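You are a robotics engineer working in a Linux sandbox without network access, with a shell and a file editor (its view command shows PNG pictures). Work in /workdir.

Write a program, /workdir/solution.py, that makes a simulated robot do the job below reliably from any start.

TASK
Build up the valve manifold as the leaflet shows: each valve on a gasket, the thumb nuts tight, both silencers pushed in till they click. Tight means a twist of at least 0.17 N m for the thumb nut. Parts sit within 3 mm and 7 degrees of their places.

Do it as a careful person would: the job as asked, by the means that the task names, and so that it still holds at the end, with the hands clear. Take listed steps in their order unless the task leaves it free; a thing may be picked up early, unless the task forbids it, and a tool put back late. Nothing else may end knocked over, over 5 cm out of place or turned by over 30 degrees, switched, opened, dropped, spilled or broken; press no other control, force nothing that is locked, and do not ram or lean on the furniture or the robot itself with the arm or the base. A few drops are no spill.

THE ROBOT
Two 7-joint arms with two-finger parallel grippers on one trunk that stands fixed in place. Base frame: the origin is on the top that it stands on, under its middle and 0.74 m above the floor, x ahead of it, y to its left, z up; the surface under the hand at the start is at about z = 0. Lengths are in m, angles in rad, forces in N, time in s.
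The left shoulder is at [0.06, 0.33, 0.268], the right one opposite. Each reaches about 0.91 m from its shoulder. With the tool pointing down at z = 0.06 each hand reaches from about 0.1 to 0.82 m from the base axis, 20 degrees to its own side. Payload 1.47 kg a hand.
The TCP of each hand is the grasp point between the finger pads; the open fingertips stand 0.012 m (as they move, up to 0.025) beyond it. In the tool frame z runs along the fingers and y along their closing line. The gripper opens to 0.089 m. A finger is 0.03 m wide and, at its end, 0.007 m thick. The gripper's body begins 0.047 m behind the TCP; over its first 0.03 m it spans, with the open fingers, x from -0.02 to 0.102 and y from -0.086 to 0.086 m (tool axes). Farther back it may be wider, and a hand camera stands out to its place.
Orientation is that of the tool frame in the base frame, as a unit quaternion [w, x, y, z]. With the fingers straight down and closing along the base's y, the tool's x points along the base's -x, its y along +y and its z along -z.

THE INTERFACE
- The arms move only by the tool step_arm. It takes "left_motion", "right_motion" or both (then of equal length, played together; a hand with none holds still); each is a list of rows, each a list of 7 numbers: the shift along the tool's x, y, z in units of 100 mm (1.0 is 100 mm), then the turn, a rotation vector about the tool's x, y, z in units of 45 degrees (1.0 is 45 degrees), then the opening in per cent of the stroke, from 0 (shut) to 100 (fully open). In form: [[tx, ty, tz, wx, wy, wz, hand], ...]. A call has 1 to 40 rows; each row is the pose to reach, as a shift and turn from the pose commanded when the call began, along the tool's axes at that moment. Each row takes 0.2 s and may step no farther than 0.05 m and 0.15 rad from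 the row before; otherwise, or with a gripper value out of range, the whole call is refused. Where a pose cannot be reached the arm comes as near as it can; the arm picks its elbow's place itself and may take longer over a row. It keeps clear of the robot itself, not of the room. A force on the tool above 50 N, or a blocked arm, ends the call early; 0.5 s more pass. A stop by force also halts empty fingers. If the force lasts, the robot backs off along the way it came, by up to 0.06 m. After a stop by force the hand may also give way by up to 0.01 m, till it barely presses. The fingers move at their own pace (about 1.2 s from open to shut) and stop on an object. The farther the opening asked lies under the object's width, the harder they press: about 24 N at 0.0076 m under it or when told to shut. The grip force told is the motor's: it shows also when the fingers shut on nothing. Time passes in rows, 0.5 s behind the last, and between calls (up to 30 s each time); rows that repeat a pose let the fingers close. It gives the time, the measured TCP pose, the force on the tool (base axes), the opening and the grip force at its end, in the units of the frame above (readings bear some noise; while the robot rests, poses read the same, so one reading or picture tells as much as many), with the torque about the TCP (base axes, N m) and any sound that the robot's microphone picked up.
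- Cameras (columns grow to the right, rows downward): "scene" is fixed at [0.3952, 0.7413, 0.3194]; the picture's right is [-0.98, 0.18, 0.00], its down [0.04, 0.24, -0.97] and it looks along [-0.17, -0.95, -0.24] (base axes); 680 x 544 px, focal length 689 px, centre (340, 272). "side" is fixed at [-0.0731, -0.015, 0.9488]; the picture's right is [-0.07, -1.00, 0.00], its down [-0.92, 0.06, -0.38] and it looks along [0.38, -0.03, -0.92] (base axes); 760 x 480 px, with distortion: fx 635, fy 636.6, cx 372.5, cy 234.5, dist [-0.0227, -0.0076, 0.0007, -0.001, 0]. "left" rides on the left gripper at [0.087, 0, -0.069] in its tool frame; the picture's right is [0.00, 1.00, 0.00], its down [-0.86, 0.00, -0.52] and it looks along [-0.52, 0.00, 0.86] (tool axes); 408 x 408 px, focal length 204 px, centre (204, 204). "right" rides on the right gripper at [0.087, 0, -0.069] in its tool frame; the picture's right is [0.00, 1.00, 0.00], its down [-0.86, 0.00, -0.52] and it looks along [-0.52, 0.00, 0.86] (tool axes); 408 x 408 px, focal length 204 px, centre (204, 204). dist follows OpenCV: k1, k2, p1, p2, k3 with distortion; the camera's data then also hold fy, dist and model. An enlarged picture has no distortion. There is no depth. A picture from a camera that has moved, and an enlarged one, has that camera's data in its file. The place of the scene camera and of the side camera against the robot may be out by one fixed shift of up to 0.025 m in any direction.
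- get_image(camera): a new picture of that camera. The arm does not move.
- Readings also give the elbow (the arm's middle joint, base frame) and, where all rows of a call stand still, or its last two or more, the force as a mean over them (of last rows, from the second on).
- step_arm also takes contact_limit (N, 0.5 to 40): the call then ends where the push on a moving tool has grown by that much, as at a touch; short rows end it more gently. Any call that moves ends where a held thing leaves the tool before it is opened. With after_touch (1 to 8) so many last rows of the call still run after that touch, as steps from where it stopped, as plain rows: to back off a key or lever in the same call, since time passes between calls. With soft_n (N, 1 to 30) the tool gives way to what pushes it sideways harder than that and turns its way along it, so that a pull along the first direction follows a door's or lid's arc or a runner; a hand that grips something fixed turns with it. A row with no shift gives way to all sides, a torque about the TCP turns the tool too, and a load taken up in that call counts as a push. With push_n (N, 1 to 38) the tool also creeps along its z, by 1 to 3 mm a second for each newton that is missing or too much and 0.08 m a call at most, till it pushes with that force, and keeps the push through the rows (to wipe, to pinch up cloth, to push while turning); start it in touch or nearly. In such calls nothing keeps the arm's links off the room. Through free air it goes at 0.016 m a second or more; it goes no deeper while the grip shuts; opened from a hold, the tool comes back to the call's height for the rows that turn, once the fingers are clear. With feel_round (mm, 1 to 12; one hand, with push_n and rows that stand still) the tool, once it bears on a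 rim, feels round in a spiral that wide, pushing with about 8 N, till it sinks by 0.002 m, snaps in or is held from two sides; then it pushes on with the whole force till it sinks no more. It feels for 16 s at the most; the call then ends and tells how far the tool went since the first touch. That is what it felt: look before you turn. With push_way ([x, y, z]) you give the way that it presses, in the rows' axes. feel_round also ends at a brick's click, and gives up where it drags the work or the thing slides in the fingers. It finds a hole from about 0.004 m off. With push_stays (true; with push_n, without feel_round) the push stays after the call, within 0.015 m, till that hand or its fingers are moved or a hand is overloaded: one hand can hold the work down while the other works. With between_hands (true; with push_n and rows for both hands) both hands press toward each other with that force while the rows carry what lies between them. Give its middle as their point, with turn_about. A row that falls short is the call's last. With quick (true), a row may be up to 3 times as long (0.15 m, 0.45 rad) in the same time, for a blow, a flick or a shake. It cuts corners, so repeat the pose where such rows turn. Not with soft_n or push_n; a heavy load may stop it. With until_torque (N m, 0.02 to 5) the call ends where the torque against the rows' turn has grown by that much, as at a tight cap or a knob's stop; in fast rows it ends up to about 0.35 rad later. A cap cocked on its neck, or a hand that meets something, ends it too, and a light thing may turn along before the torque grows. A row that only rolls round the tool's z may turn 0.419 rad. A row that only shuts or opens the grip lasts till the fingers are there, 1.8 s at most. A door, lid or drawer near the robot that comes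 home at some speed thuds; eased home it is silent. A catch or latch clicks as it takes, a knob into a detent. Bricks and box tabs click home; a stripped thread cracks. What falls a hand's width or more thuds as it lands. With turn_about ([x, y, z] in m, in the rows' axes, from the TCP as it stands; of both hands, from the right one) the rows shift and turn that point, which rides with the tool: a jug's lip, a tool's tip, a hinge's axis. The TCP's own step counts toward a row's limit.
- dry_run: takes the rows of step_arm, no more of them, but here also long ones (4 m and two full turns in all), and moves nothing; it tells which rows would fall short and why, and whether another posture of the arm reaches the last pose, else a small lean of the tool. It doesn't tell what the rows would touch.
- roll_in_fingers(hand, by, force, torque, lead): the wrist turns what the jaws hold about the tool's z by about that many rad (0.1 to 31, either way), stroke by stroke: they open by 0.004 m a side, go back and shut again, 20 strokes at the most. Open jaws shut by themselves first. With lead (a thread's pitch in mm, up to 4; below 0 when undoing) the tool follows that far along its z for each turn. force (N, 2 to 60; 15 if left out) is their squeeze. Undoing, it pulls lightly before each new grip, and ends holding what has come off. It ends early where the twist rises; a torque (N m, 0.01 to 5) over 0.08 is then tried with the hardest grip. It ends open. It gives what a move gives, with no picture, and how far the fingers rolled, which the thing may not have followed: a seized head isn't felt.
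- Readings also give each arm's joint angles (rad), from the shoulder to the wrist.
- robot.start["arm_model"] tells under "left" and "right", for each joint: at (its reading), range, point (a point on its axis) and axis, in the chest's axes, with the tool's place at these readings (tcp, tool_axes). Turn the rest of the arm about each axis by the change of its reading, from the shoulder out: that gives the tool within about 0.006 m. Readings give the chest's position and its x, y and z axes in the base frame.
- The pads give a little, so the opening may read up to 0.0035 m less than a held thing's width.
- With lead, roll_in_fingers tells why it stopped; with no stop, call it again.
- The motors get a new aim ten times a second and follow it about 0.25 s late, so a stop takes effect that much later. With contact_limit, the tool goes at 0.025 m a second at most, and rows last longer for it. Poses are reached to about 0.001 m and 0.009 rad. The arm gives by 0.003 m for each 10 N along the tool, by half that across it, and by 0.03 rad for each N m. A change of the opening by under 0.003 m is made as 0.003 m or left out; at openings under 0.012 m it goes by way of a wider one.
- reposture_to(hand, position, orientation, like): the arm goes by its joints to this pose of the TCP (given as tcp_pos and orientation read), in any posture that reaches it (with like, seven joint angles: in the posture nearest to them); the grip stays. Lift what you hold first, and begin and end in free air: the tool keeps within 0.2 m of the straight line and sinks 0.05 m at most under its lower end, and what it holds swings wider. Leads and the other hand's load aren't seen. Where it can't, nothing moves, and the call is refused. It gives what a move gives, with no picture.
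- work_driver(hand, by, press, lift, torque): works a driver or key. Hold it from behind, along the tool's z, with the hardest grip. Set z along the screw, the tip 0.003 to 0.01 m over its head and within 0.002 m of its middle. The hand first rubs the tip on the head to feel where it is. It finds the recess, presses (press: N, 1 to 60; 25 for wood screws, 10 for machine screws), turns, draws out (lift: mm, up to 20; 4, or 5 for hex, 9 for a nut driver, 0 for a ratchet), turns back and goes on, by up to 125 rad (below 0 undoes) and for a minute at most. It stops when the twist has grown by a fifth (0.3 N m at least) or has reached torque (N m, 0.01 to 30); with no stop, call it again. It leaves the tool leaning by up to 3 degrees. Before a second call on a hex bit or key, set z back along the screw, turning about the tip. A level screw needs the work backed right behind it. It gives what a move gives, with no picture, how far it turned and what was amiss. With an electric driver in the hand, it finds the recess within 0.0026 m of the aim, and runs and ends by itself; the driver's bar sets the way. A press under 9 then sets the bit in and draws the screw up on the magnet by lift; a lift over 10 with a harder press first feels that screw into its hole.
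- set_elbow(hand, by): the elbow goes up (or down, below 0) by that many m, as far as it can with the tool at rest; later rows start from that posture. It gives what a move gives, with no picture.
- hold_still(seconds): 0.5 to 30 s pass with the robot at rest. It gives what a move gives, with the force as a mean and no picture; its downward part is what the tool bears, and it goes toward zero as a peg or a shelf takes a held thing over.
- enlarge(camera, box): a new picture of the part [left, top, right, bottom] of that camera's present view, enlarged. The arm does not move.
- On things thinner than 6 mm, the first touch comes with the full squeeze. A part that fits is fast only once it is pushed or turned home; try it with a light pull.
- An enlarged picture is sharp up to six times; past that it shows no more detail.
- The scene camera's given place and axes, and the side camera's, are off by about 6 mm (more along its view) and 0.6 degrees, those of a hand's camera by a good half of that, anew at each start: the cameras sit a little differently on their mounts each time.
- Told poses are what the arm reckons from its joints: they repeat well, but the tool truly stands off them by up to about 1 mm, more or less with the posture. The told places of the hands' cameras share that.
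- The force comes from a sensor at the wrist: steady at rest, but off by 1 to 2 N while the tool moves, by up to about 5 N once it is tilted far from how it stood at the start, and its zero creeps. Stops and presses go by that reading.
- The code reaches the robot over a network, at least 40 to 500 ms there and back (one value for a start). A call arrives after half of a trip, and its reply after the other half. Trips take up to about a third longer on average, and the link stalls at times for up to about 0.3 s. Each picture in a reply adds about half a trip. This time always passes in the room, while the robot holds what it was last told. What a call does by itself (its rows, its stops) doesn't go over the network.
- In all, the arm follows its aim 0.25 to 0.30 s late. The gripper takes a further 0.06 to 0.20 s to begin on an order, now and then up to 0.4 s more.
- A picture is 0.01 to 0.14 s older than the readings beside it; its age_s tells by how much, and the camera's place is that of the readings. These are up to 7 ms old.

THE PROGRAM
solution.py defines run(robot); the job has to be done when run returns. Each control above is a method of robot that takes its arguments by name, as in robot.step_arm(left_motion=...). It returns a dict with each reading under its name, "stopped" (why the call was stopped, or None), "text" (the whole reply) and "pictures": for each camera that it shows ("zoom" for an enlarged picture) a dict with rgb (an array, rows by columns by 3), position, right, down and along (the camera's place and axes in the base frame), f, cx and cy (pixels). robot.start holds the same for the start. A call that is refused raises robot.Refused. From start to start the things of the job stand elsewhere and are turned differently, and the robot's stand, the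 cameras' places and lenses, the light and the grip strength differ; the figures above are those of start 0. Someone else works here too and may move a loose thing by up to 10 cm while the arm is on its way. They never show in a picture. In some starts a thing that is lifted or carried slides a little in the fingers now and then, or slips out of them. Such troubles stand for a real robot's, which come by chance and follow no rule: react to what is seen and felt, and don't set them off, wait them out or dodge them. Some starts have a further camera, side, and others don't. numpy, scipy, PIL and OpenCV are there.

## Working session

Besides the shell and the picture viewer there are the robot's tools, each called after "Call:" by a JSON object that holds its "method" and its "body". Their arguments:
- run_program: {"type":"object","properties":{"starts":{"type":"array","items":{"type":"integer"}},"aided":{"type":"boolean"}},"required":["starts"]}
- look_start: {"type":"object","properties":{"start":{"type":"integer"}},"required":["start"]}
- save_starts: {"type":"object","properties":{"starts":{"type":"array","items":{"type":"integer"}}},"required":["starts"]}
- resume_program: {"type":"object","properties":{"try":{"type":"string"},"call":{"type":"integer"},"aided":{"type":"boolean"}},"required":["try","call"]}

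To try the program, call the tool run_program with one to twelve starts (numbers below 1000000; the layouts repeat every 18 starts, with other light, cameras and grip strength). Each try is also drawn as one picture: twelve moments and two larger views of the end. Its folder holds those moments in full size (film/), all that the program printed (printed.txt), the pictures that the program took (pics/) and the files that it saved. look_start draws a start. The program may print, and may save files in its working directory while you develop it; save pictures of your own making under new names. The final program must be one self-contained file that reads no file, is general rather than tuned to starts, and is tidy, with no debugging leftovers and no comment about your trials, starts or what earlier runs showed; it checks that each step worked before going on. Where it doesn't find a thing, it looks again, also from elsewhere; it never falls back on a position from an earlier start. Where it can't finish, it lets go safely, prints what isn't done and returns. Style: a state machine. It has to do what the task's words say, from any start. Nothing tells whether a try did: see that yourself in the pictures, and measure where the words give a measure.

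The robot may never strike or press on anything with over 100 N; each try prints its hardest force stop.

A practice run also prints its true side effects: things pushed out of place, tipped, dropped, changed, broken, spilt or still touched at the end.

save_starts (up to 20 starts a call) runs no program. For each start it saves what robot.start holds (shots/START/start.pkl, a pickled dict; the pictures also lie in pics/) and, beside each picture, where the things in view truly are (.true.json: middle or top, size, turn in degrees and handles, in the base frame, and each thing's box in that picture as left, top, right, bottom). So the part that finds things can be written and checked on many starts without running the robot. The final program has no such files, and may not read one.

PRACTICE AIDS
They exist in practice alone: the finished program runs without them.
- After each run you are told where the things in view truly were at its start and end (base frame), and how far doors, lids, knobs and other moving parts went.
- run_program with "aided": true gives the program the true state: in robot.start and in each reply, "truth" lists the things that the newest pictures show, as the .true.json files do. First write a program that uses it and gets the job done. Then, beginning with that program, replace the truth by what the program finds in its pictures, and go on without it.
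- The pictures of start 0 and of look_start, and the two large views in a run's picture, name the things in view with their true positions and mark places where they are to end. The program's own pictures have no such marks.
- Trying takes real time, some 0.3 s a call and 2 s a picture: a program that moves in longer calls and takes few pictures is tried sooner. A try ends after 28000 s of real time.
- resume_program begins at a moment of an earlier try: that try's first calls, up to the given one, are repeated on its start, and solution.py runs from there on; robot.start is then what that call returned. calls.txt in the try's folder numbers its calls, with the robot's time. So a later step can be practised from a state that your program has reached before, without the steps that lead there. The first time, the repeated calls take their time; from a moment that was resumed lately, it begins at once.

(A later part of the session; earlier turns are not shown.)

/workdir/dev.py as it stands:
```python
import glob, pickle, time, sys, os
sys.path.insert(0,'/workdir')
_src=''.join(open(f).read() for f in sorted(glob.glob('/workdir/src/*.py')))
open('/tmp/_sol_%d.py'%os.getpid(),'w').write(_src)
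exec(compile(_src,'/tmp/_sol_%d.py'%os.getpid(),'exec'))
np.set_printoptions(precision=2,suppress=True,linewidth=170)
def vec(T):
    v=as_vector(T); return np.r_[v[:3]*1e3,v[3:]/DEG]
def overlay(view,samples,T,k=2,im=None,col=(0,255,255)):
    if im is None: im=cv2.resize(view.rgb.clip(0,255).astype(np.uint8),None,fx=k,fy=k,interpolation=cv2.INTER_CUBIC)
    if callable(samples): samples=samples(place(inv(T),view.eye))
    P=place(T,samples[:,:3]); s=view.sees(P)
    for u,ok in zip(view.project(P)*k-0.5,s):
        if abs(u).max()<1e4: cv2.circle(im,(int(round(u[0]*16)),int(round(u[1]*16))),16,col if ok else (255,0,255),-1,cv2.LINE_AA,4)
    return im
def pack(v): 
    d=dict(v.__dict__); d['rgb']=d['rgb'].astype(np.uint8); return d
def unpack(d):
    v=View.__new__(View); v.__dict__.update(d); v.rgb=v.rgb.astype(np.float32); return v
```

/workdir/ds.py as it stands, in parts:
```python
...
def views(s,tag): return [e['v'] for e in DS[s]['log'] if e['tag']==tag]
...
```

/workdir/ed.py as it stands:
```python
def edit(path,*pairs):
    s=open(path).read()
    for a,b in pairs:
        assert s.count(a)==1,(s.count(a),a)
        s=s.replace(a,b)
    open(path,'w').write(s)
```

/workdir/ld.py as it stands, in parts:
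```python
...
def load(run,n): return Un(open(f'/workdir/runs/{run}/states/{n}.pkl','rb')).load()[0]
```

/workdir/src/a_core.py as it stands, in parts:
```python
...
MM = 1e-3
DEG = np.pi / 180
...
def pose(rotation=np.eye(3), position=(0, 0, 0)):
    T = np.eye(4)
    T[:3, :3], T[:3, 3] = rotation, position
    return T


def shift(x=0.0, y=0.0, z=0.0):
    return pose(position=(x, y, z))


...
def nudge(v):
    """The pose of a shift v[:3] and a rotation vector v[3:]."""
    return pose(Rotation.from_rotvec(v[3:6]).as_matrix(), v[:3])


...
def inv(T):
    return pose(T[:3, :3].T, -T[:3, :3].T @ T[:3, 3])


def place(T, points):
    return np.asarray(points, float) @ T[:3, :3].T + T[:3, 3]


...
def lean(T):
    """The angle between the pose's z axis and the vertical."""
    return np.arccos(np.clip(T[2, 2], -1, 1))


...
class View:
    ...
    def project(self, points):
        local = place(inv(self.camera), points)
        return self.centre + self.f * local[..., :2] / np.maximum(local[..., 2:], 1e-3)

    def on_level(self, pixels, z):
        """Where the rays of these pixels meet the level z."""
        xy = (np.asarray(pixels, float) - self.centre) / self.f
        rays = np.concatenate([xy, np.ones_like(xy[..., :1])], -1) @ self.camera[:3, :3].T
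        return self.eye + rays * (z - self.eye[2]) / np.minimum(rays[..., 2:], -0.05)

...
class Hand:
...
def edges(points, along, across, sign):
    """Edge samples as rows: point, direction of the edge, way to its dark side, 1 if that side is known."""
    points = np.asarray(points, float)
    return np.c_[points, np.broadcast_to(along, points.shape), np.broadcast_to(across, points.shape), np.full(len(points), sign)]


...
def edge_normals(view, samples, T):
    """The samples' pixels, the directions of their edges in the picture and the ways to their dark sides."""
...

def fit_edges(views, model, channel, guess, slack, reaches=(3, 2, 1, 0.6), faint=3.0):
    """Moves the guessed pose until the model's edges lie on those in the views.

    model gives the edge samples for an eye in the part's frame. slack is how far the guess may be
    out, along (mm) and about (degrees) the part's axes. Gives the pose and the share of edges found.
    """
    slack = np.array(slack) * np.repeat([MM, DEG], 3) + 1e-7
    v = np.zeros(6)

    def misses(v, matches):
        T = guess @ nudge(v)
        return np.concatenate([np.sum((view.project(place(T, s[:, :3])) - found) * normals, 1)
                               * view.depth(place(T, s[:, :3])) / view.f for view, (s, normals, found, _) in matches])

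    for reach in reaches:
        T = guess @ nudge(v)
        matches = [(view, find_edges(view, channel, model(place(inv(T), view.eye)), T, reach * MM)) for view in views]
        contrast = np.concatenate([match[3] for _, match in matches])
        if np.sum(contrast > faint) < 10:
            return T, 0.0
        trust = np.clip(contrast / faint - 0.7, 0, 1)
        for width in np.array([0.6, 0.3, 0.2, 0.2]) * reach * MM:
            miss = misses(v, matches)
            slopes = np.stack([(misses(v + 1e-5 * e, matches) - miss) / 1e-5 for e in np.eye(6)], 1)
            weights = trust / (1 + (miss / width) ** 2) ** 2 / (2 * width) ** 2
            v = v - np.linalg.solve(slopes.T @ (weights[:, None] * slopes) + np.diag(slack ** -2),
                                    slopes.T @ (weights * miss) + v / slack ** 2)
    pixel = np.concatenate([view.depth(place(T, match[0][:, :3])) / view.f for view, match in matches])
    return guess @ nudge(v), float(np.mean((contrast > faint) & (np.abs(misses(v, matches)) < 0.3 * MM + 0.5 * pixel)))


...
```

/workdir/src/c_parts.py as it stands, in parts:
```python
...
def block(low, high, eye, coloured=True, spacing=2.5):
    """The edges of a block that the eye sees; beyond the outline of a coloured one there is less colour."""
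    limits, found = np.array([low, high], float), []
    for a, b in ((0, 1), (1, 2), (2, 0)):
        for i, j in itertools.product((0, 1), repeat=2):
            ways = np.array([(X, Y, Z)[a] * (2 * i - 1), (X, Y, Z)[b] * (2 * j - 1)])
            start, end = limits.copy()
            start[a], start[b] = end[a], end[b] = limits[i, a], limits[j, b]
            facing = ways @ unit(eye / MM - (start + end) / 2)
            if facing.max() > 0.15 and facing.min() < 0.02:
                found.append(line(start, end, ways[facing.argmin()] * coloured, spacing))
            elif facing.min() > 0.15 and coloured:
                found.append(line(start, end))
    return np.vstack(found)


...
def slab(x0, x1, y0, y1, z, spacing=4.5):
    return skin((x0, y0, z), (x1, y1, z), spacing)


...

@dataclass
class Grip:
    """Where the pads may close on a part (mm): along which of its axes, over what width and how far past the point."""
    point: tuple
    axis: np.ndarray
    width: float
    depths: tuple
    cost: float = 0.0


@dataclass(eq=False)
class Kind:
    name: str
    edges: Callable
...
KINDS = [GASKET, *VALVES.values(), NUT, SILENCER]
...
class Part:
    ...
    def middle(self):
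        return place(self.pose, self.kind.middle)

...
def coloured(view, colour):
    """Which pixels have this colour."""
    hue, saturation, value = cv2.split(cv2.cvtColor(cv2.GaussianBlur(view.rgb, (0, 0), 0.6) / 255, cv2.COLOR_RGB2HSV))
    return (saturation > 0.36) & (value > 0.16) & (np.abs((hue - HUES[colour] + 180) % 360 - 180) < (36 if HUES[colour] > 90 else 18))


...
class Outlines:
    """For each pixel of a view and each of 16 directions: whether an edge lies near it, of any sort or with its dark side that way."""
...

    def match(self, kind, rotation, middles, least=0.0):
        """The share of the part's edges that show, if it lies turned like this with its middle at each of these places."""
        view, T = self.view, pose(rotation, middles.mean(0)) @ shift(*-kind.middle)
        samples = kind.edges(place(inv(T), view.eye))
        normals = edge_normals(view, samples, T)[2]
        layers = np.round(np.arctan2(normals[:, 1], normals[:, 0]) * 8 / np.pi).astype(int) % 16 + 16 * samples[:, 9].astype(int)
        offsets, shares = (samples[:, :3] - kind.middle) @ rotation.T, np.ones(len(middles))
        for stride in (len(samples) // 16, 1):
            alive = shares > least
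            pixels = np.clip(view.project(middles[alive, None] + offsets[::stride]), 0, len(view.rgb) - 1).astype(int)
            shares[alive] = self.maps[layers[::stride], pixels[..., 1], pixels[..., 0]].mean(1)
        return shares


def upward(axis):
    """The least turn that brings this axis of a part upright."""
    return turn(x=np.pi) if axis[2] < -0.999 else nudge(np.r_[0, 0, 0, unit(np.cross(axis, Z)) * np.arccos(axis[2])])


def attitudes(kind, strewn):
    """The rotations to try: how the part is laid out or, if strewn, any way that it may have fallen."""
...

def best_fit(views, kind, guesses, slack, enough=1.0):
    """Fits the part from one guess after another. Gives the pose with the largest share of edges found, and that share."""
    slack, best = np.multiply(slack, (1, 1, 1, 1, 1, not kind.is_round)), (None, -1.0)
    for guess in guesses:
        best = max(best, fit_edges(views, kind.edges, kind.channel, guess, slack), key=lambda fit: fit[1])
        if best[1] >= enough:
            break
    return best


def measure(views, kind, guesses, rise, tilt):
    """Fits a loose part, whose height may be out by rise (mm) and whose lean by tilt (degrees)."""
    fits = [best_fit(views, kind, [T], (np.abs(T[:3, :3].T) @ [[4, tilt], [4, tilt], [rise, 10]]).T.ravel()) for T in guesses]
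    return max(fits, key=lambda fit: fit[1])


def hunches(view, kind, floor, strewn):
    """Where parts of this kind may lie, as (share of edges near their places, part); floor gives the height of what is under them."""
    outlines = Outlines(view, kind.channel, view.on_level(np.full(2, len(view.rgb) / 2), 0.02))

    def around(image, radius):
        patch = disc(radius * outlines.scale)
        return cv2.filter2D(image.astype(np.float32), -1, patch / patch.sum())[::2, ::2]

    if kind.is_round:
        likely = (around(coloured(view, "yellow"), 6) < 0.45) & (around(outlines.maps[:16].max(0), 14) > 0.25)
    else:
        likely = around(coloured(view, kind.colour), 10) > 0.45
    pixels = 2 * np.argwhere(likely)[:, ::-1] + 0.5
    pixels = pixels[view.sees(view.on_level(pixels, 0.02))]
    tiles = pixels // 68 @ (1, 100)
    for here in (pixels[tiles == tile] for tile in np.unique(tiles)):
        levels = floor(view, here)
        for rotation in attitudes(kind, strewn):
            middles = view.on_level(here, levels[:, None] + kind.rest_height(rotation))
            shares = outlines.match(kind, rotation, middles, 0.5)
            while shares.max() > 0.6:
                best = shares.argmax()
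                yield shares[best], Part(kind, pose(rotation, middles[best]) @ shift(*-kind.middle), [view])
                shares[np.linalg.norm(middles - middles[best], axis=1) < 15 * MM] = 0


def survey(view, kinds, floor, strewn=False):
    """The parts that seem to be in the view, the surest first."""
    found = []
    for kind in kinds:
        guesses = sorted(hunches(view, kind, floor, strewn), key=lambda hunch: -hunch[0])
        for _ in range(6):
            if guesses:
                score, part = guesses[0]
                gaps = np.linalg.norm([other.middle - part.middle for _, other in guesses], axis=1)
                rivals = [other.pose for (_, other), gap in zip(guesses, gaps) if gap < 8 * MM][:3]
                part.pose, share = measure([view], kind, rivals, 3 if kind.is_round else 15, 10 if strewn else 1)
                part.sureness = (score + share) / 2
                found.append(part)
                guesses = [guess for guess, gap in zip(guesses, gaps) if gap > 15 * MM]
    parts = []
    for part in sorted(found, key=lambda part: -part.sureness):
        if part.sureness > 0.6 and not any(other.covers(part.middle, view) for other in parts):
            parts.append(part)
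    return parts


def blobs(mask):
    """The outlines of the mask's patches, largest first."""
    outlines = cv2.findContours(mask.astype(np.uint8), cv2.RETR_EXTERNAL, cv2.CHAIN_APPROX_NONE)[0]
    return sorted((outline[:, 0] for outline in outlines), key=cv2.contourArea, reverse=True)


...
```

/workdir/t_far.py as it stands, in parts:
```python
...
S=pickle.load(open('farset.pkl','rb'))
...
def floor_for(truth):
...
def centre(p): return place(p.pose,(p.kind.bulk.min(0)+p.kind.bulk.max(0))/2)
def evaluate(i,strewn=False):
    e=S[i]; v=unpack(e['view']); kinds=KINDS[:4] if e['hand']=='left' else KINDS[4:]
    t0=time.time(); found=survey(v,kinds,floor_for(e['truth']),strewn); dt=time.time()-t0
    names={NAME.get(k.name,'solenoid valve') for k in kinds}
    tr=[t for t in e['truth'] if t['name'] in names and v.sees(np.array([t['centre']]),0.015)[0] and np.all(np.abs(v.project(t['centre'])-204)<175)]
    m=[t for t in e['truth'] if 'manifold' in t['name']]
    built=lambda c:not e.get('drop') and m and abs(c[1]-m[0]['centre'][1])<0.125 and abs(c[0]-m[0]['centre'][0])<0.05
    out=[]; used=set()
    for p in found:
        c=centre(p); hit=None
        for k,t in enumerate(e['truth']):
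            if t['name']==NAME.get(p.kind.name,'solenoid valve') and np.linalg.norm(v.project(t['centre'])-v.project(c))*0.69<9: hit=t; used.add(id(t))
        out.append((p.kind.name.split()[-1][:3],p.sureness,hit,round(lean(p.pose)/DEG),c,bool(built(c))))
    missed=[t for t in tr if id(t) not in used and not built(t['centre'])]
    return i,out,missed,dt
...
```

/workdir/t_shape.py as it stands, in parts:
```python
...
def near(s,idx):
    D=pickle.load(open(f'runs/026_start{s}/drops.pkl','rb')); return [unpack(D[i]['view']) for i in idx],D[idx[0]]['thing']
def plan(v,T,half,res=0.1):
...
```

```bash
cd /workdir && python - <<'E'
from ed import edit
edit('src/c_parts.py',
("    limits, found = np.array([low, high], float), []","    limits, found = np.array([low, high], float), [np.zeros((0, 10))]"),
("""        samples = kind.edges(place(inv(T), view.eye))
""","""        samples = kind.edges(place(inv(T), view.eye))
        if len(samples) < 32:
            return np.zeros(len(middles))
"""))
E
OMP_NUM_THREADS=1 python t_far.py "[i for i,e in enumerate(S) if e.get('drop')]" 1
```

```text
gas true 31 [0.66 0.76 0.79 0.79 0.8  0.81 0.81 0.82 0.84 0.84] med 0.87 false 0 []
val true 33 [0.64 0.68 0.76 0.79 0.8  0.81 0.81 0.81 0.82 0.83] med 0.89 false 9 [0.86 0.79 0.76 0.74 0.72 0.72 0.67 0.67 0.6 ]
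nut true 28 [0.78 0.8  0.82 0.83 0.83 0.83 0.84 0.85 0.86 0.87] med 0.89 false 46 [0.89 0.88 0.85 0.83 0.82 0.8  0.8  0.78 0.78 0.78 0.77 0.77]
sil true 25 [0.92 0.92 0.92 0.92 0.93 0.93 0.93 0.94 0.95 0.95] med 0.98 false 54 [0.94 0.92 0.91 0.91 0.91 0.89 0.88 0.88 0.88 0.88 0.88 0.87]
time 10.53889568646749 16.962053298950195
162 026_start30:4 missed [] wrong [('nut', 0.83, 8, 180)] false []
163 026_start30:5 missed [] wrong [('sil', 0.92, 111, 93)] false [('sil', 0.94, 24, [289.0, -293.0, 29.0]), ('sil', 0.89, 160, [261.0, -103.0, 32.0]), ('sil', 0.82, 156, [344.0, -86.0, 32.0])]
164 026_start30:6 missed [] wrong [] false [('sil', 0.91, 47, [299.0, -196.0, 54.0]), ('nut', 0.89, 73, [360.0, -73.0, 19.0]), ('sil', 0.88, 155, [259.0, -137.0, 32.0]), ('sil', 0.87, 67, [258.0, -124.0, 18.0]), ('sil', 0.85, 130, [259.0, -164.0, 30.0])]
165 026_start30:7 missed [] wrong [('sil', 0.93, 72, 93), ('nut', 0.87, 24, 0)] false [('sil', 0.87, 43, [262.0, -195.0, 25.0])]
166 026_start30:14 missed [('valve', [0.334, 0.007, 0.013], 90)] wrong [] false []
167 026_start30:15 missed [('asket', [0.294, -0.069, 0.035], 0)] wrong [('gas', 0.85, 40, 0)] false [('val', 0.86, 60, [313.0, 13.0, 17.0])]
170 026_start31:4 missed [('b nut', [0.259, -0.184, 0.017], 90)] wrong [('sil', 0.95, 19, 0)] false [('sil', 0.84, 19, [258.0, -183.0, 30.0])]
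171 026_start31:5 missed [] wrong [('sil', 0.92, 76, 90)] false [('sil', 0.86, 26, [261.0, -179.0, 29.0]), ('nut', 0.82, 95, [258.0, -38.0, 18.0]), ('nut', 0.8, 101, [350.0, 97.0, 16.0])]
172 026_start31:6 missed [] wrong [] false [('sil', 0.92, 21, [259.0, 15.0, 30.0]), ('nut', 0.88, 74, [357.0, 159.0, 15.0]), ('nut', 0.83, 74, [353.0, 106.0, 15.0]), ('sil', 0.8, 42, [258.0, -2.0, 28.0])]
173 026_start31:7 missed [('b nut', [0.259, -0.184, 0.017], 90)] wrong [('sil', 0.93, 71, 90), ('nut', 0.88, 19, 0)] false [('sil', 0.84, 25, [258.0, -182.0, 31.0]), ('sil', 0.83, 20, [260.0, -44.0, 29.0])]
174 026_start31:14 missed [] wrong [('val', 0.81, 156, 0)] false []
175 026_start31:15 missed [] wrong [('val', 0.98, 87, 0), ('gas', 0.8, 28, 0)] false []
177 026_start31:17 missed [] wrong [('gas', 0.93, 60, 0), ('val', 0.89, 90, 3)] false []
178 026_start32:4 missed [('b nut', [0.29, -0.247, 0.008], 180)] wrong [] false [('sil', 0.87, 18, [288.0, -254.0, 27.0])]
179 026_start32:5 missed [] wrong [('nut', 0.84, 15, 0)] false []
180 026_start32:6 missed [] wrong [] false [('sil', 0.88, 26, [260.0, -91.0, 28.0]), ('sil', 0.81, 21, [366.0, -26.0, 31.0]), ('sil', 0.81, 158, [261.0, -37.0, 29.0])]
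181 026_start32:7 missed [('b nut', [0.286, -0.232, 0.018], 45)] wrong [] false [('sil', 0.91, 20, [288.0, -250.0, 30.0]), ('sil', 0.84, 156, [261.0, -153.0, 29.0]), ('sil', 0.81, 24, [282.0, -227.0, 33.0])]
182 026_start32:14 missed [] wrong [('val', 0.95, 91, 0), ('gas', 0.85, 19, 0)] false []
183 026_start32:15 missed [('asket', [0.292, -0.007, 0.035], 0)] wrong [('val', 0.91, 175, 0)] false []
185 026_start32:17 missed [] wrong [('gas', 0.81, 16, 0)] false []
187 026_start33:5 missed [('b nut', [0.288, -0.067, 0.041], 0), ('b nut', [0.292, -0.067, 0.061], 90)] wrong [('nut', 0.85, 22, 180)] false [('sil', 0.88, 20, [333.0, -151.0, 60.0]), ('sil', 0.8, 62, [258.0, -21.0, 20.0])]
188 026_start33:6 missed [] wrong [] false [('sil', 0.87, 68, [256.0, -75.0, 21.0]), ('sil', 0.84, 45, [293.0, -91.0, 56.0]), ('sil', 0.84, 65, [256.0, -24.0, 20.0]), ('sil', 0.83, 44, [292.0, -67.0, 56.0])]
189 026_start33:7 missed [] wrong [] false [('sil', 0.84, 24, [259.0, -88.0, 30.0])]
190 026_start33:14 missed [] wrong [('val', 0.98, 90, 180), ('val', 0.96, 89, 0)] false []
193 026_start33:17 missed [('asket', [0.272, 0.101, 0.008], 147)] wrong [] false []
194 026_start34:4 missed [] wrong [('nut', 0.94, 15, 0)] false []
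195 026_start34:5 missed [] wrong [('sil', 0.92, 103, 90)] false [('sil', 0.88, 22, [257.0, 47.0, 30.0]), ('sil', 0.84, 47, [260.0, -22.0, 24.0])]
196 026_start34:6 missed [] wrong [] false [('sil', 0.91, 162, [262.0, 60.0, 31.0]), ('nut', 0.85, 74, [356.0, 105.0, 15.0]), ('sil', 0.84, 22, [259.0, -1.0, 31.0])]
197 026_start34:7 missed [] wrong [('nut', 0.92, 23, 0), ('nut', 0.78, 24, 0)] false [('sil', 0.83, 86, [263.0, -29.0, 15.0])]
198 026_start34:14 missed [] wrong [('val', 0.84, 119, 90)] false []
199 026_start34:15 missed [] wrong [('val', 0.84, 61, 90)] false []
201 026_start34:17 missed [] wrong [('val', 0.87, 179, 0)] false []
202 026_start35:4 missed [] wrong [('nut', 0.88, 19, 0)] false []
203 026_start35:5 missed [] wrong [('nut', 0.87, 13, 0), ('nut', 0.83, 16, 0)] false []
204 026_start35:6 missed [] wrong [] false [('sil', 0.87, 23, [261.0, -136.0, 31.0])]
205 026_start35:7 missed [] wrong [] false [('sil', 0.88, 18, [261.0, -201.0, 28.0])]
206 026_start35:14 missed [('asket', [0.271, 0.022, 0.009], 147)] wrong [('val', 0.99, 91, 0), ('val', 0.98, 91, 180), ('val', 0.95, 150, 32)] false []
207 026_start35:15 missed [] wrong [('val', 0.97, 117, 32)] false []
209 026_start35:17 missed [('asket', [0.271, 0.022, 0.009], 147)] wrong [('gas', 0.94, 60, 0)] false []
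```

```bash
cd /workdir && python - <<'E'
from ed import edit
edit('src/a_core.py',
('''def fit_edges(views''','''@dataclass
class Fit:
    pose: np.ndarray
    share: float = 0.0  # of the model's visible edge samples that were found
    count: int = 1      # of these samples

    @property
    def merit(self):
        """Of two poses that fit alike, the better one explains more of the picture."""
        return self.count * (self.share - 0.5)


def fit_edges(views'''),
("about (degrees) the part's axes. Gives the pose and the share of edges found.","about (degrees) the part's axes."),
("            return T, 0.0\n","            return Fit(T)\n"),
("    return guess @ nudge(v), float(np.mean((contrast > faint) & (np.abs(misses(v, matches)) < 0.3 * MM + 0.5 * pixel)))",
 "    return Fit(guess @ nudge(v), np.mean((contrast > faint) & (np.abs(misses(v, matches)) < 0.3 * MM + 0.5 * pixel)), len(contrast))"))
s=open('src/c_parts.py').read()
a=s.index('    def match('); b=s.index('def upward(')
s=s[:a]+'''    def match(self, kind, rotation, middles):
        """The share of the part's edge samples that show if it lies turned like this, for each place of its middle; and their count."""
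        view, T = self.view, pose(rotation, middles.mean(0)) @ shift(*-kind.middle)
        samples = kind.edges(place(inv(T), view.eye))
        normals = edge_normals(view, samples, T)[2]
        layers = np.round(np.arctan2(normals[:, 1], normals[:, 0]) * 8 / np.pi).astype(int) % 16 + 16 * samples[:, 9].astype(int)
        offsets, shares = (samples[:, :3] - kind.middle) @ rotation.T, np.full(len(middles), float(len(samples) > 30))
        for stride in (len(samples) // 16, 1) if shares.any() else ():
            alive = shares > 0.45
            pixels = np.clip(view.project(middles[alive, None] + offsets[::stride]), 0, len(view.rgb) - 1).astype(int)
            shares[alive] = self.maps[layers[::stride], pixels[..., 1], pixels[..., 0]].mean(1)
        return shares, len(samples)


'''+s[b:]
a=s.index('def best_fit('); b=s.index('def hunches(')
s=s[:a]+'''def best_fit(views, kind, guesses, slack, enough=1.0):
    """Fits the part from one guess after another, until a large enough share of its edges is found."""
    fits = []
    for guess in guesses:
        fits.append(fit_edges(views, kind.edges, kind.channel, guess, np.multiply(slack, (1, 1, 1, 1, 1, not kind.is_round))))
        if fits[-1].share >= enough:
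            break
    return max(fits, key=lambda fit: fit.merit)


def measure(views, kind, guesses, rise, tilt):
    """Fits a loose part, whose height may be out by rise (mm) and whose lean by tilt (degrees)."""
    fits = [best_fit(views, kind, [T], (np.abs(T[:3, :3].T) @ [[4, tilt], [4, tilt], [rise, 10]]).T.ravel()) for T in guesses]
    return max(fits, key=lambda fit: fit.merit)


'''+s[b:]
s=s.replace("shares = outlines.match(kind, rotation, middles, 0.5)","shares = outlines.match(kind, rotation, middles)[0]")
s=s.replace('''                part.pose, share = measure([view], kind, rivals, 3 if kind.is_round else 15, 10 if strewn else 1)
                part.sureness = (score + share) / 2
''','''                fit = measure([view], kind, rivals, 3 if kind.is_round else 15, 10 if strewn else 1)
                part.pose, part.sureness = fit.pose, (score + fit.share) / 2
''')
s=s.replace('''def blobs(''','''def locate(part, strewn=False):
    """Seeks the part about the ray of the view that found it, and fits it to all its views."""
    kind, far, aside = part.kind, part.views[0], 9 if strewn else 2
    ray = far.on_level(far.project(part.middle), part.middle[2] + np.arange(-30, 36, 2)[:, None] * MM)
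    places = (ray[ray[:, 2] > -2 * MM, None] + slab(-aside, aside, -aside, aside, 0, 2.1)).reshape(-1, 3)
    all_outlines, guesses = [Outlines(view, kind.channel, part.middle) for view in part.views], []
    for rotation in attitudes(kind, strewn):
        middles, merits = places, np.zeros(len(places))
        for outlines in all_outlines:
            if len(middles):
                shares, count = outlines.match(kind, rotation, middles)
                middles, merits = middles[shares > 0.45], (merits + count * (shares - 0.5))[shares > 0.45]
        if len(middles):
            guesses.append((merits.max(), pose(rotation, middles[merits.argmax()]) @ shift(*-kind.middle)))
    guesses.sort(key=lambda guess: -guess[0])
    return measure(part.views, kind, [part.pose] + [T for _, T in guesses[:10 if strewn else 3]], 4, 12 if strewn else 1)


def blobs(''')
open('src/c_parts.py','w').write(s)
E
cat > t_near.py <<'E'
from t_far import *
import multiprocessing as mp
cv2.setNumThreads(1)
def usual(i):
    e=S[i]; v=unpack(e['view']); n=unpack(e['near']); kinds=KINDS[:4] if e['hand']=='left' else KINDS[4:]
    found=survey(v,kinds,floor_for(e['truth']))
    if not found: return None
    p=min(found,key=lambda p:np.linalg.norm(n.project(centre(p))-204))
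    if np.linalg.norm(n.project(centre(p))-204)>70: return None
    p.views.append(n); t0=time.time(); fit=locate(p); p.pose=fit.pose
    t=min(e['truth'],key=lambda t:np.linalg.norm(t['centre']-centre(p)))
    return e['name'],p.kind.name.split()[-1][:3],fit.share,(centre(p)-t['centre'])*1e3,round(lean(p.pose)/DEG),t.get('tilt'),time.time()-t0
if __name__=='__main__':
    R=[r for r in mp.Pool(2).map(usual,[i for i,e in enumerate(S) if e['near'] is not None]) if r]
    for k in('gas','val','nut','sil'):
        Q=[r for r in R if r[1]==k]; E=np.array([r[3] for r in Q])
        print(k,len(Q),np.sort([r[2] for r in Q])[:8],'med',np.median([r[2] for r in Q]).round(2),'bias',np.median(E,0),'mad',np.median(abs(E-np.median(E,0)),0),'t',np.mean([r[6] for r in Q]).round(1))
    for r in R:
        if np.abs(r[3]).max()>2 or r[2]<0.75 or abs(r[4]-(r[5] or 0))>8: print(r[0],r[1],round(r[2],2),*r[3:6])
E
OMP_NUM_THREADS=1 python t_near.py
```

```text
multiprocessing.pool.RemoteTraceback: 
"""
Traceback (most recent call last):
  File "/workdir/t_near.py", line 11, in usual
    t=min(e['truth'],key=lambda t:np.linalg.norm(t['centre']-centre(p)))
ValueError: min() iterable argument is empty
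"""

The above exception was the direct cause of the following exception:

Traceback (most recent call last):
  File "/workdir/t_near.py", line 14, in <module>
    R=[r for r in mp.Pool(2).map(usual,[i for i,e in enumerate(S) if e['near'] is not None]) if r]
                  ~~~~~~~~~~~~~~^^^^^^^^^^^^^^^^^^^^^^^^^^^^^^^^^^^^^^^^^^^^^^^^^^^^^^^^^^^^
ValueError: min() iterable argument is empty
```

```bash
cd /workdir && sed -i "s/if e\['near'\] is not None\]/if e['near'] is not None and len(e['truth'])>3]/" t_near.py && OMP_NUM_THREADS=1 python t_near.py
```

```text
gas 31 [0.77 0.83 0.85 0.87 0.87 0.89 0.89 0.89] med 0.92 bias [0.45 0.19 0.94] mad [0.14 0.26 0.29] t 0.4
val 31 [0.83 0.85 0.85 0.85 0.86 0.86 0.86 0.87] med 0.9 bias [0.09 0.3  0.48] mad [0.25 0.2  0.18] t 0.4
nut 34 [0.65 0.69 0.71 0.72 0.72 0.73 0.74 0.74] med 0.75 bias [0.41 0.12 1.02] mad [0.5  0.27 0.42] t 0.4
sil 30 [0.67 0.87 0.87 0.88 0.89 0.9  0.9  0.92] med 0.93 bias [0.31 0.44 0.72] mad [0.23 0.32 0.44] t 0.3
021_start20:54 nut 0.75 [0.88 0.53 2.22] 0 0
021_start20:60 nut 0.75 [0.03 0.59 0.62] 0 0
021_start21:54 nut 0.74 [-0.28  0.17  1.06] 0 0
021_start21:59 nut 0.74 [-0.17 -0.15  0.78] 0 0
021_start27:51 nut 0.75 [0.99 0.04 0.64] 0 0
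021_start27:57 nut 0.72 [1.24 0.29 0.61] 0 0
021_start27:67 nut 0.73 [0.69 0.14 0.86] 0 0
025_start20:54 nut 0.72 [0.76 0.4  0.96] 0 0
025_start20:60 nut 0.69 [1.29 0.69 2.08] 0 0
025_start20:75 sil 0.92 [1.3  0.65 2.2 ] 90 90
025_start26:54 nut 0.71 [-0.14 -0.01  0.65] 0 0
025_start26:60 nut 0.65 [0.14 0.04 1.68] 0 0
025_start27:47 nut 0.74 [ 0.83  0.16 -0.36] 0 0
025_start27:73 sil 0.67 [ 0.08  0.45 -1.26] 90 90
025_start28:53 nut 0.75 [0.41 0.51 2.01] 0 0
025_start28:59 nut 0.74 [-0.12  0.15  1.28] 0 0
025_start28:64 nut 0.75 [-0.83  0.06  0.74] 179 180
```

```bash
cd /workdir && cat > t_near2.py <<'E'
from t_far import *
import multiprocessing as mp
cv2.setNumThreads(1)
def cases():
    for s in range(30,36):
        D=pickle.load(open(f'runs/026_start{s}/drops.pkl','rb'))
        near=[i for i,e in enumerate(D) if e['tag']=='near']
        for i in near:
            if i+1 in near and D[i]['thing']==D[i+1]['thing']: yield s,i
def one(a):
    s,i=a; D=pickle.load(open(f'runs/026_start{s}/drops.pkl','rb')); t=D[i]['thing']; ns=[unpack(D[k]['view']) for k in(i,i+1)]
    fars=[unpack(e['view']) for e in D if e['tag']=='far' and e['hand']==D[i]['hand']]
    v=min(fars,key=lambda v:np.linalg.norm(v.project(t['centre'])-(204,170)))
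    if 'solenoid' in t['name']:
        u=ns[0].project(t['centre']).astype(int); kind=VALVES[max(VALVES,key=lambda c:coloured(ns[0],c)[u[1]-30:u[1]+30,u[0]-30:u[0]+30].sum())]
    else: kind=NUT if 'nut' in t['name'] else GASKET
    t0=time.time(); found=survey(v,[kind],floor_for(D[i]['truth']),True)
    gaps=[np.linalg.norm(v.project(t['centre'])-v.project(centre(p)))*0.69 for p in found]
    if not gaps or min(gaps)>25: return f'{s}:{i} {kind.name} tilt {t["tilt"]} NOT FOUND',None
    k=int(np.argmin(gaps)); p=found[k]; out=f'{s}:{i} {kind.name[:9]:9} tilt {t["tilt"]:3} rank {k} sure {p.sureness:.2f} gap {gaps[k]:.0f} {time.time()-t0:.0f}s'
    for views in ([ns[0]],[ns[1]],ns):
        q=Part(kind,p.pose,[v]+views); t0=time.time(); fit=locate(q,True); q.pose=fit.pose
        out+=f' | {fit.share:.2f} {lean(q.pose)/DEG:3.0f} err {np.linalg.norm(centre(q)-t["centre"])*1e3:4.1f}'
    return out+f' {time.time()-t0:.0f}s',(s,i,KINDS.index(kind),q.pose)
if __name__=='__main__':
    R=mp.Pool(2).map(one,list(cases()),1)
    for r in R: print(r[0])
    pickle.dump([r[1] for r in R if r[1]],open('oddposes.pkl','wb'))
E
OMP_NUM_THREADS=1 python t_near2.py
```

```text
30:8 thumb nut tilt   0 rank 0 sure 0.99 gap 0 3s | 0.90   5 err  1.6 | 0.89   5 err  1.9 | 0.88   4 err  1.7 1s
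30:10 thumb nut tilt   0 rank 0 sure 0.93 gap 1 4s | 0.82   7 err  1.6 | 0.83   7 err  1.7 | 0.81   8 err  1.9 2s
30:12 thumb nut tilt 180 rank 0 sure 0.92 gap 1 3s | 0.81 176 err  1.8 | 0.80 178 err  1.8 | 0.79 176 err  2.0 1s
30:18 blue valv tilt  90 rank 0 sure 0.86 gap 22 5s | 0.71  91 err  0.4 | 0.50  91 err  1.0 | 0.66  91 err  0.5 3s
30:20 yellow va tilt  13 rank 0 sure 0.91 gap 1 5s | 0.99  13 err  0.4 | 0.89  13 err  0.4 | 0.93  13 err  0.4 3s
31:8 thumb nut tilt  90 rank 2 sure 0.69 gap 0 3s | 0.65  91 err  2.8 | 0.58  97 err  0.4 | 0.66  95 err  1.6 1s
31:10 thumb nut tilt   0 rank 0 sure 0.90 gap 1 4s | 0.79   8 err  2.0 | 0.81   8 err  1.8 | 0.81   8 err  2.1 1s
31:12 thumb nut tilt   0 rank 0 sure 0.93 gap 2 3s | 0.79  10 err  2.6 | 0.84   2 err  1.6 | 0.80   9 err  2.5 2s
31:18 yellow va tilt   3 rank 0 sure 0.73 gap 9 3s | 0.74   3 err  2.0 | 0.80   3 err  0.6 | 0.86   4 err  0.9 3s
32:8 thumb nut tilt   0 rank 0 sure 0.84 gap 2 4s | 0.71   4 err  2.2 | 0.70   3 err  2.5 | 0.74   9 err  1.5 2s
32:10 thumb nut tilt  45 rank 0 sure 0.84 gap 13 4s | 0.79   5 err 33.6 | 0.73  44 err 34.3 | 0.62  14 err 30.9 2s
32:12 thumb nut tilt 180 rank 1 sure 0.81 gap 2 3s | 0.71 177 err  2.9 | 0.64 175 err  2.1 | 0.66 176 err  2.0 1s
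32:18 yellow va tilt   8 rank 0 sure 0.90 gap 1 4s | 0.83   8 err  1.2 | 0.83   8 err  1.1 | 0.91   7 err  1.1 4s
33:8 thumb nut tilt   0 rank 1 sure 0.77 gap 1 4s | 0.61 130 err  6.5 | 0.62  88 err 11.7 | 0.61 158 err 14.2 4s
33:10 thumb nut tilt  90 rank 1 sure 0.77 gap 6 4s | 0.60 136 err 16.7 | 0.64 134 err  4.9 | 0.60 137 err 21.1 4s
33:12 thumb nut tilt 180 rank 0 sure 0.85 gap 4 4s | 0.75 179 err  4.9 | 0.76 176 err  3.0 | 0.74 177 err  3.0 2s
33:18 blue valv tilt 123 rank 0 sure 0.62 gap 2 5s | 0.75 123 err  0.8 | 0.84 123 err  0.6 | 0.77 123 err  0.7 3s
33:20 gasket    tilt 147 rank 1 sure 0.66 gap 1 3s | 0.66  33 err  1.5 | 0.61  34 err  1.9 | 0.66  34 err  1.7 1s
33:22 yellow va tilt 180 rank 0 sure 0.92 gap 1 4s | 0.92 179 err  0.5 | 0.92 179 err  0.9 | 0.91 180 err  0.5 3s
34:8 thumb nut tilt   0 rank 0 sure 0.92 gap 3 3s | 0.87   5 err  1.5 | 0.91   4 err  1.6 | 0.87   2 err  1.2 1s
34:10 thumb nut tilt   0 rank 0 sure 0.91 gap 2 5s | 0.87   1 err  2.3 | 0.85   4 err  1.4 | 0.81   5 err  0.9 2s
34:12 thumb nut tilt   0 rank 0 sure 0.94 gap 2 4s | 0.83   1 err  2.1 | 0.85   5 err  1.9 | 0.84   7 err  1.8 1s
34:18 gasket    tilt 180 rank 0 sure 1.00 gap 0 3s | 0.95   0 err  1.0 | 0.89   0 err  0.6 | 0.90   1 err  0.7 2s
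34:20 yellow va tilt  90 rank 0 sure 0.84 gap 7 4s | 0.60  91 err 22.9 | 0.57  89 err  1.3 | 0.64  89 err  1.2 3s
34:22 gasket    tilt  29 rank 1 sure 0.87 gap 0 3s | 0.86  29 err  0.7 | 0.89  29 err  0.4 | 0.91  29 err  0.4 1s
35:8 thumb nut tilt   0 rank 1 sure 0.87 gap 2 4s | 0.79   6 err  0.9 | 0.80   8 err  2.6 | 0.83   5 err  1.1 2s
35:10 thumb nut tilt   0 rank 0 sure 0.95 gap 0 3s | 0.90   4 err  0.7 | 0.91   3 err  0.6 | 0.87   2 err  0.6 1s
35:12 thumb nut tilt   0 rank 2 sure 0.83 gap 2 4s | 0.84   9 err  1.2 | 0.81   5 err  1.8 | 0.82   7 err  1.2 2s
35:18 blue valv tilt  32 rank 0 sure 0.96 gap 0 4s | 0.94  31 err  0.5 | 0.89  32 err  1.1 | 0.86  32 err  0.7 3s
35:20 yellow va tilt 180 rank 0 sure 0.98 gap 2 4s | 0.96 180 err  1.0 | 0.95 180 err  1.5 | 0.93 180 err  1.2 3s
35:22 gasket tilt 147 NOT FOUND
```

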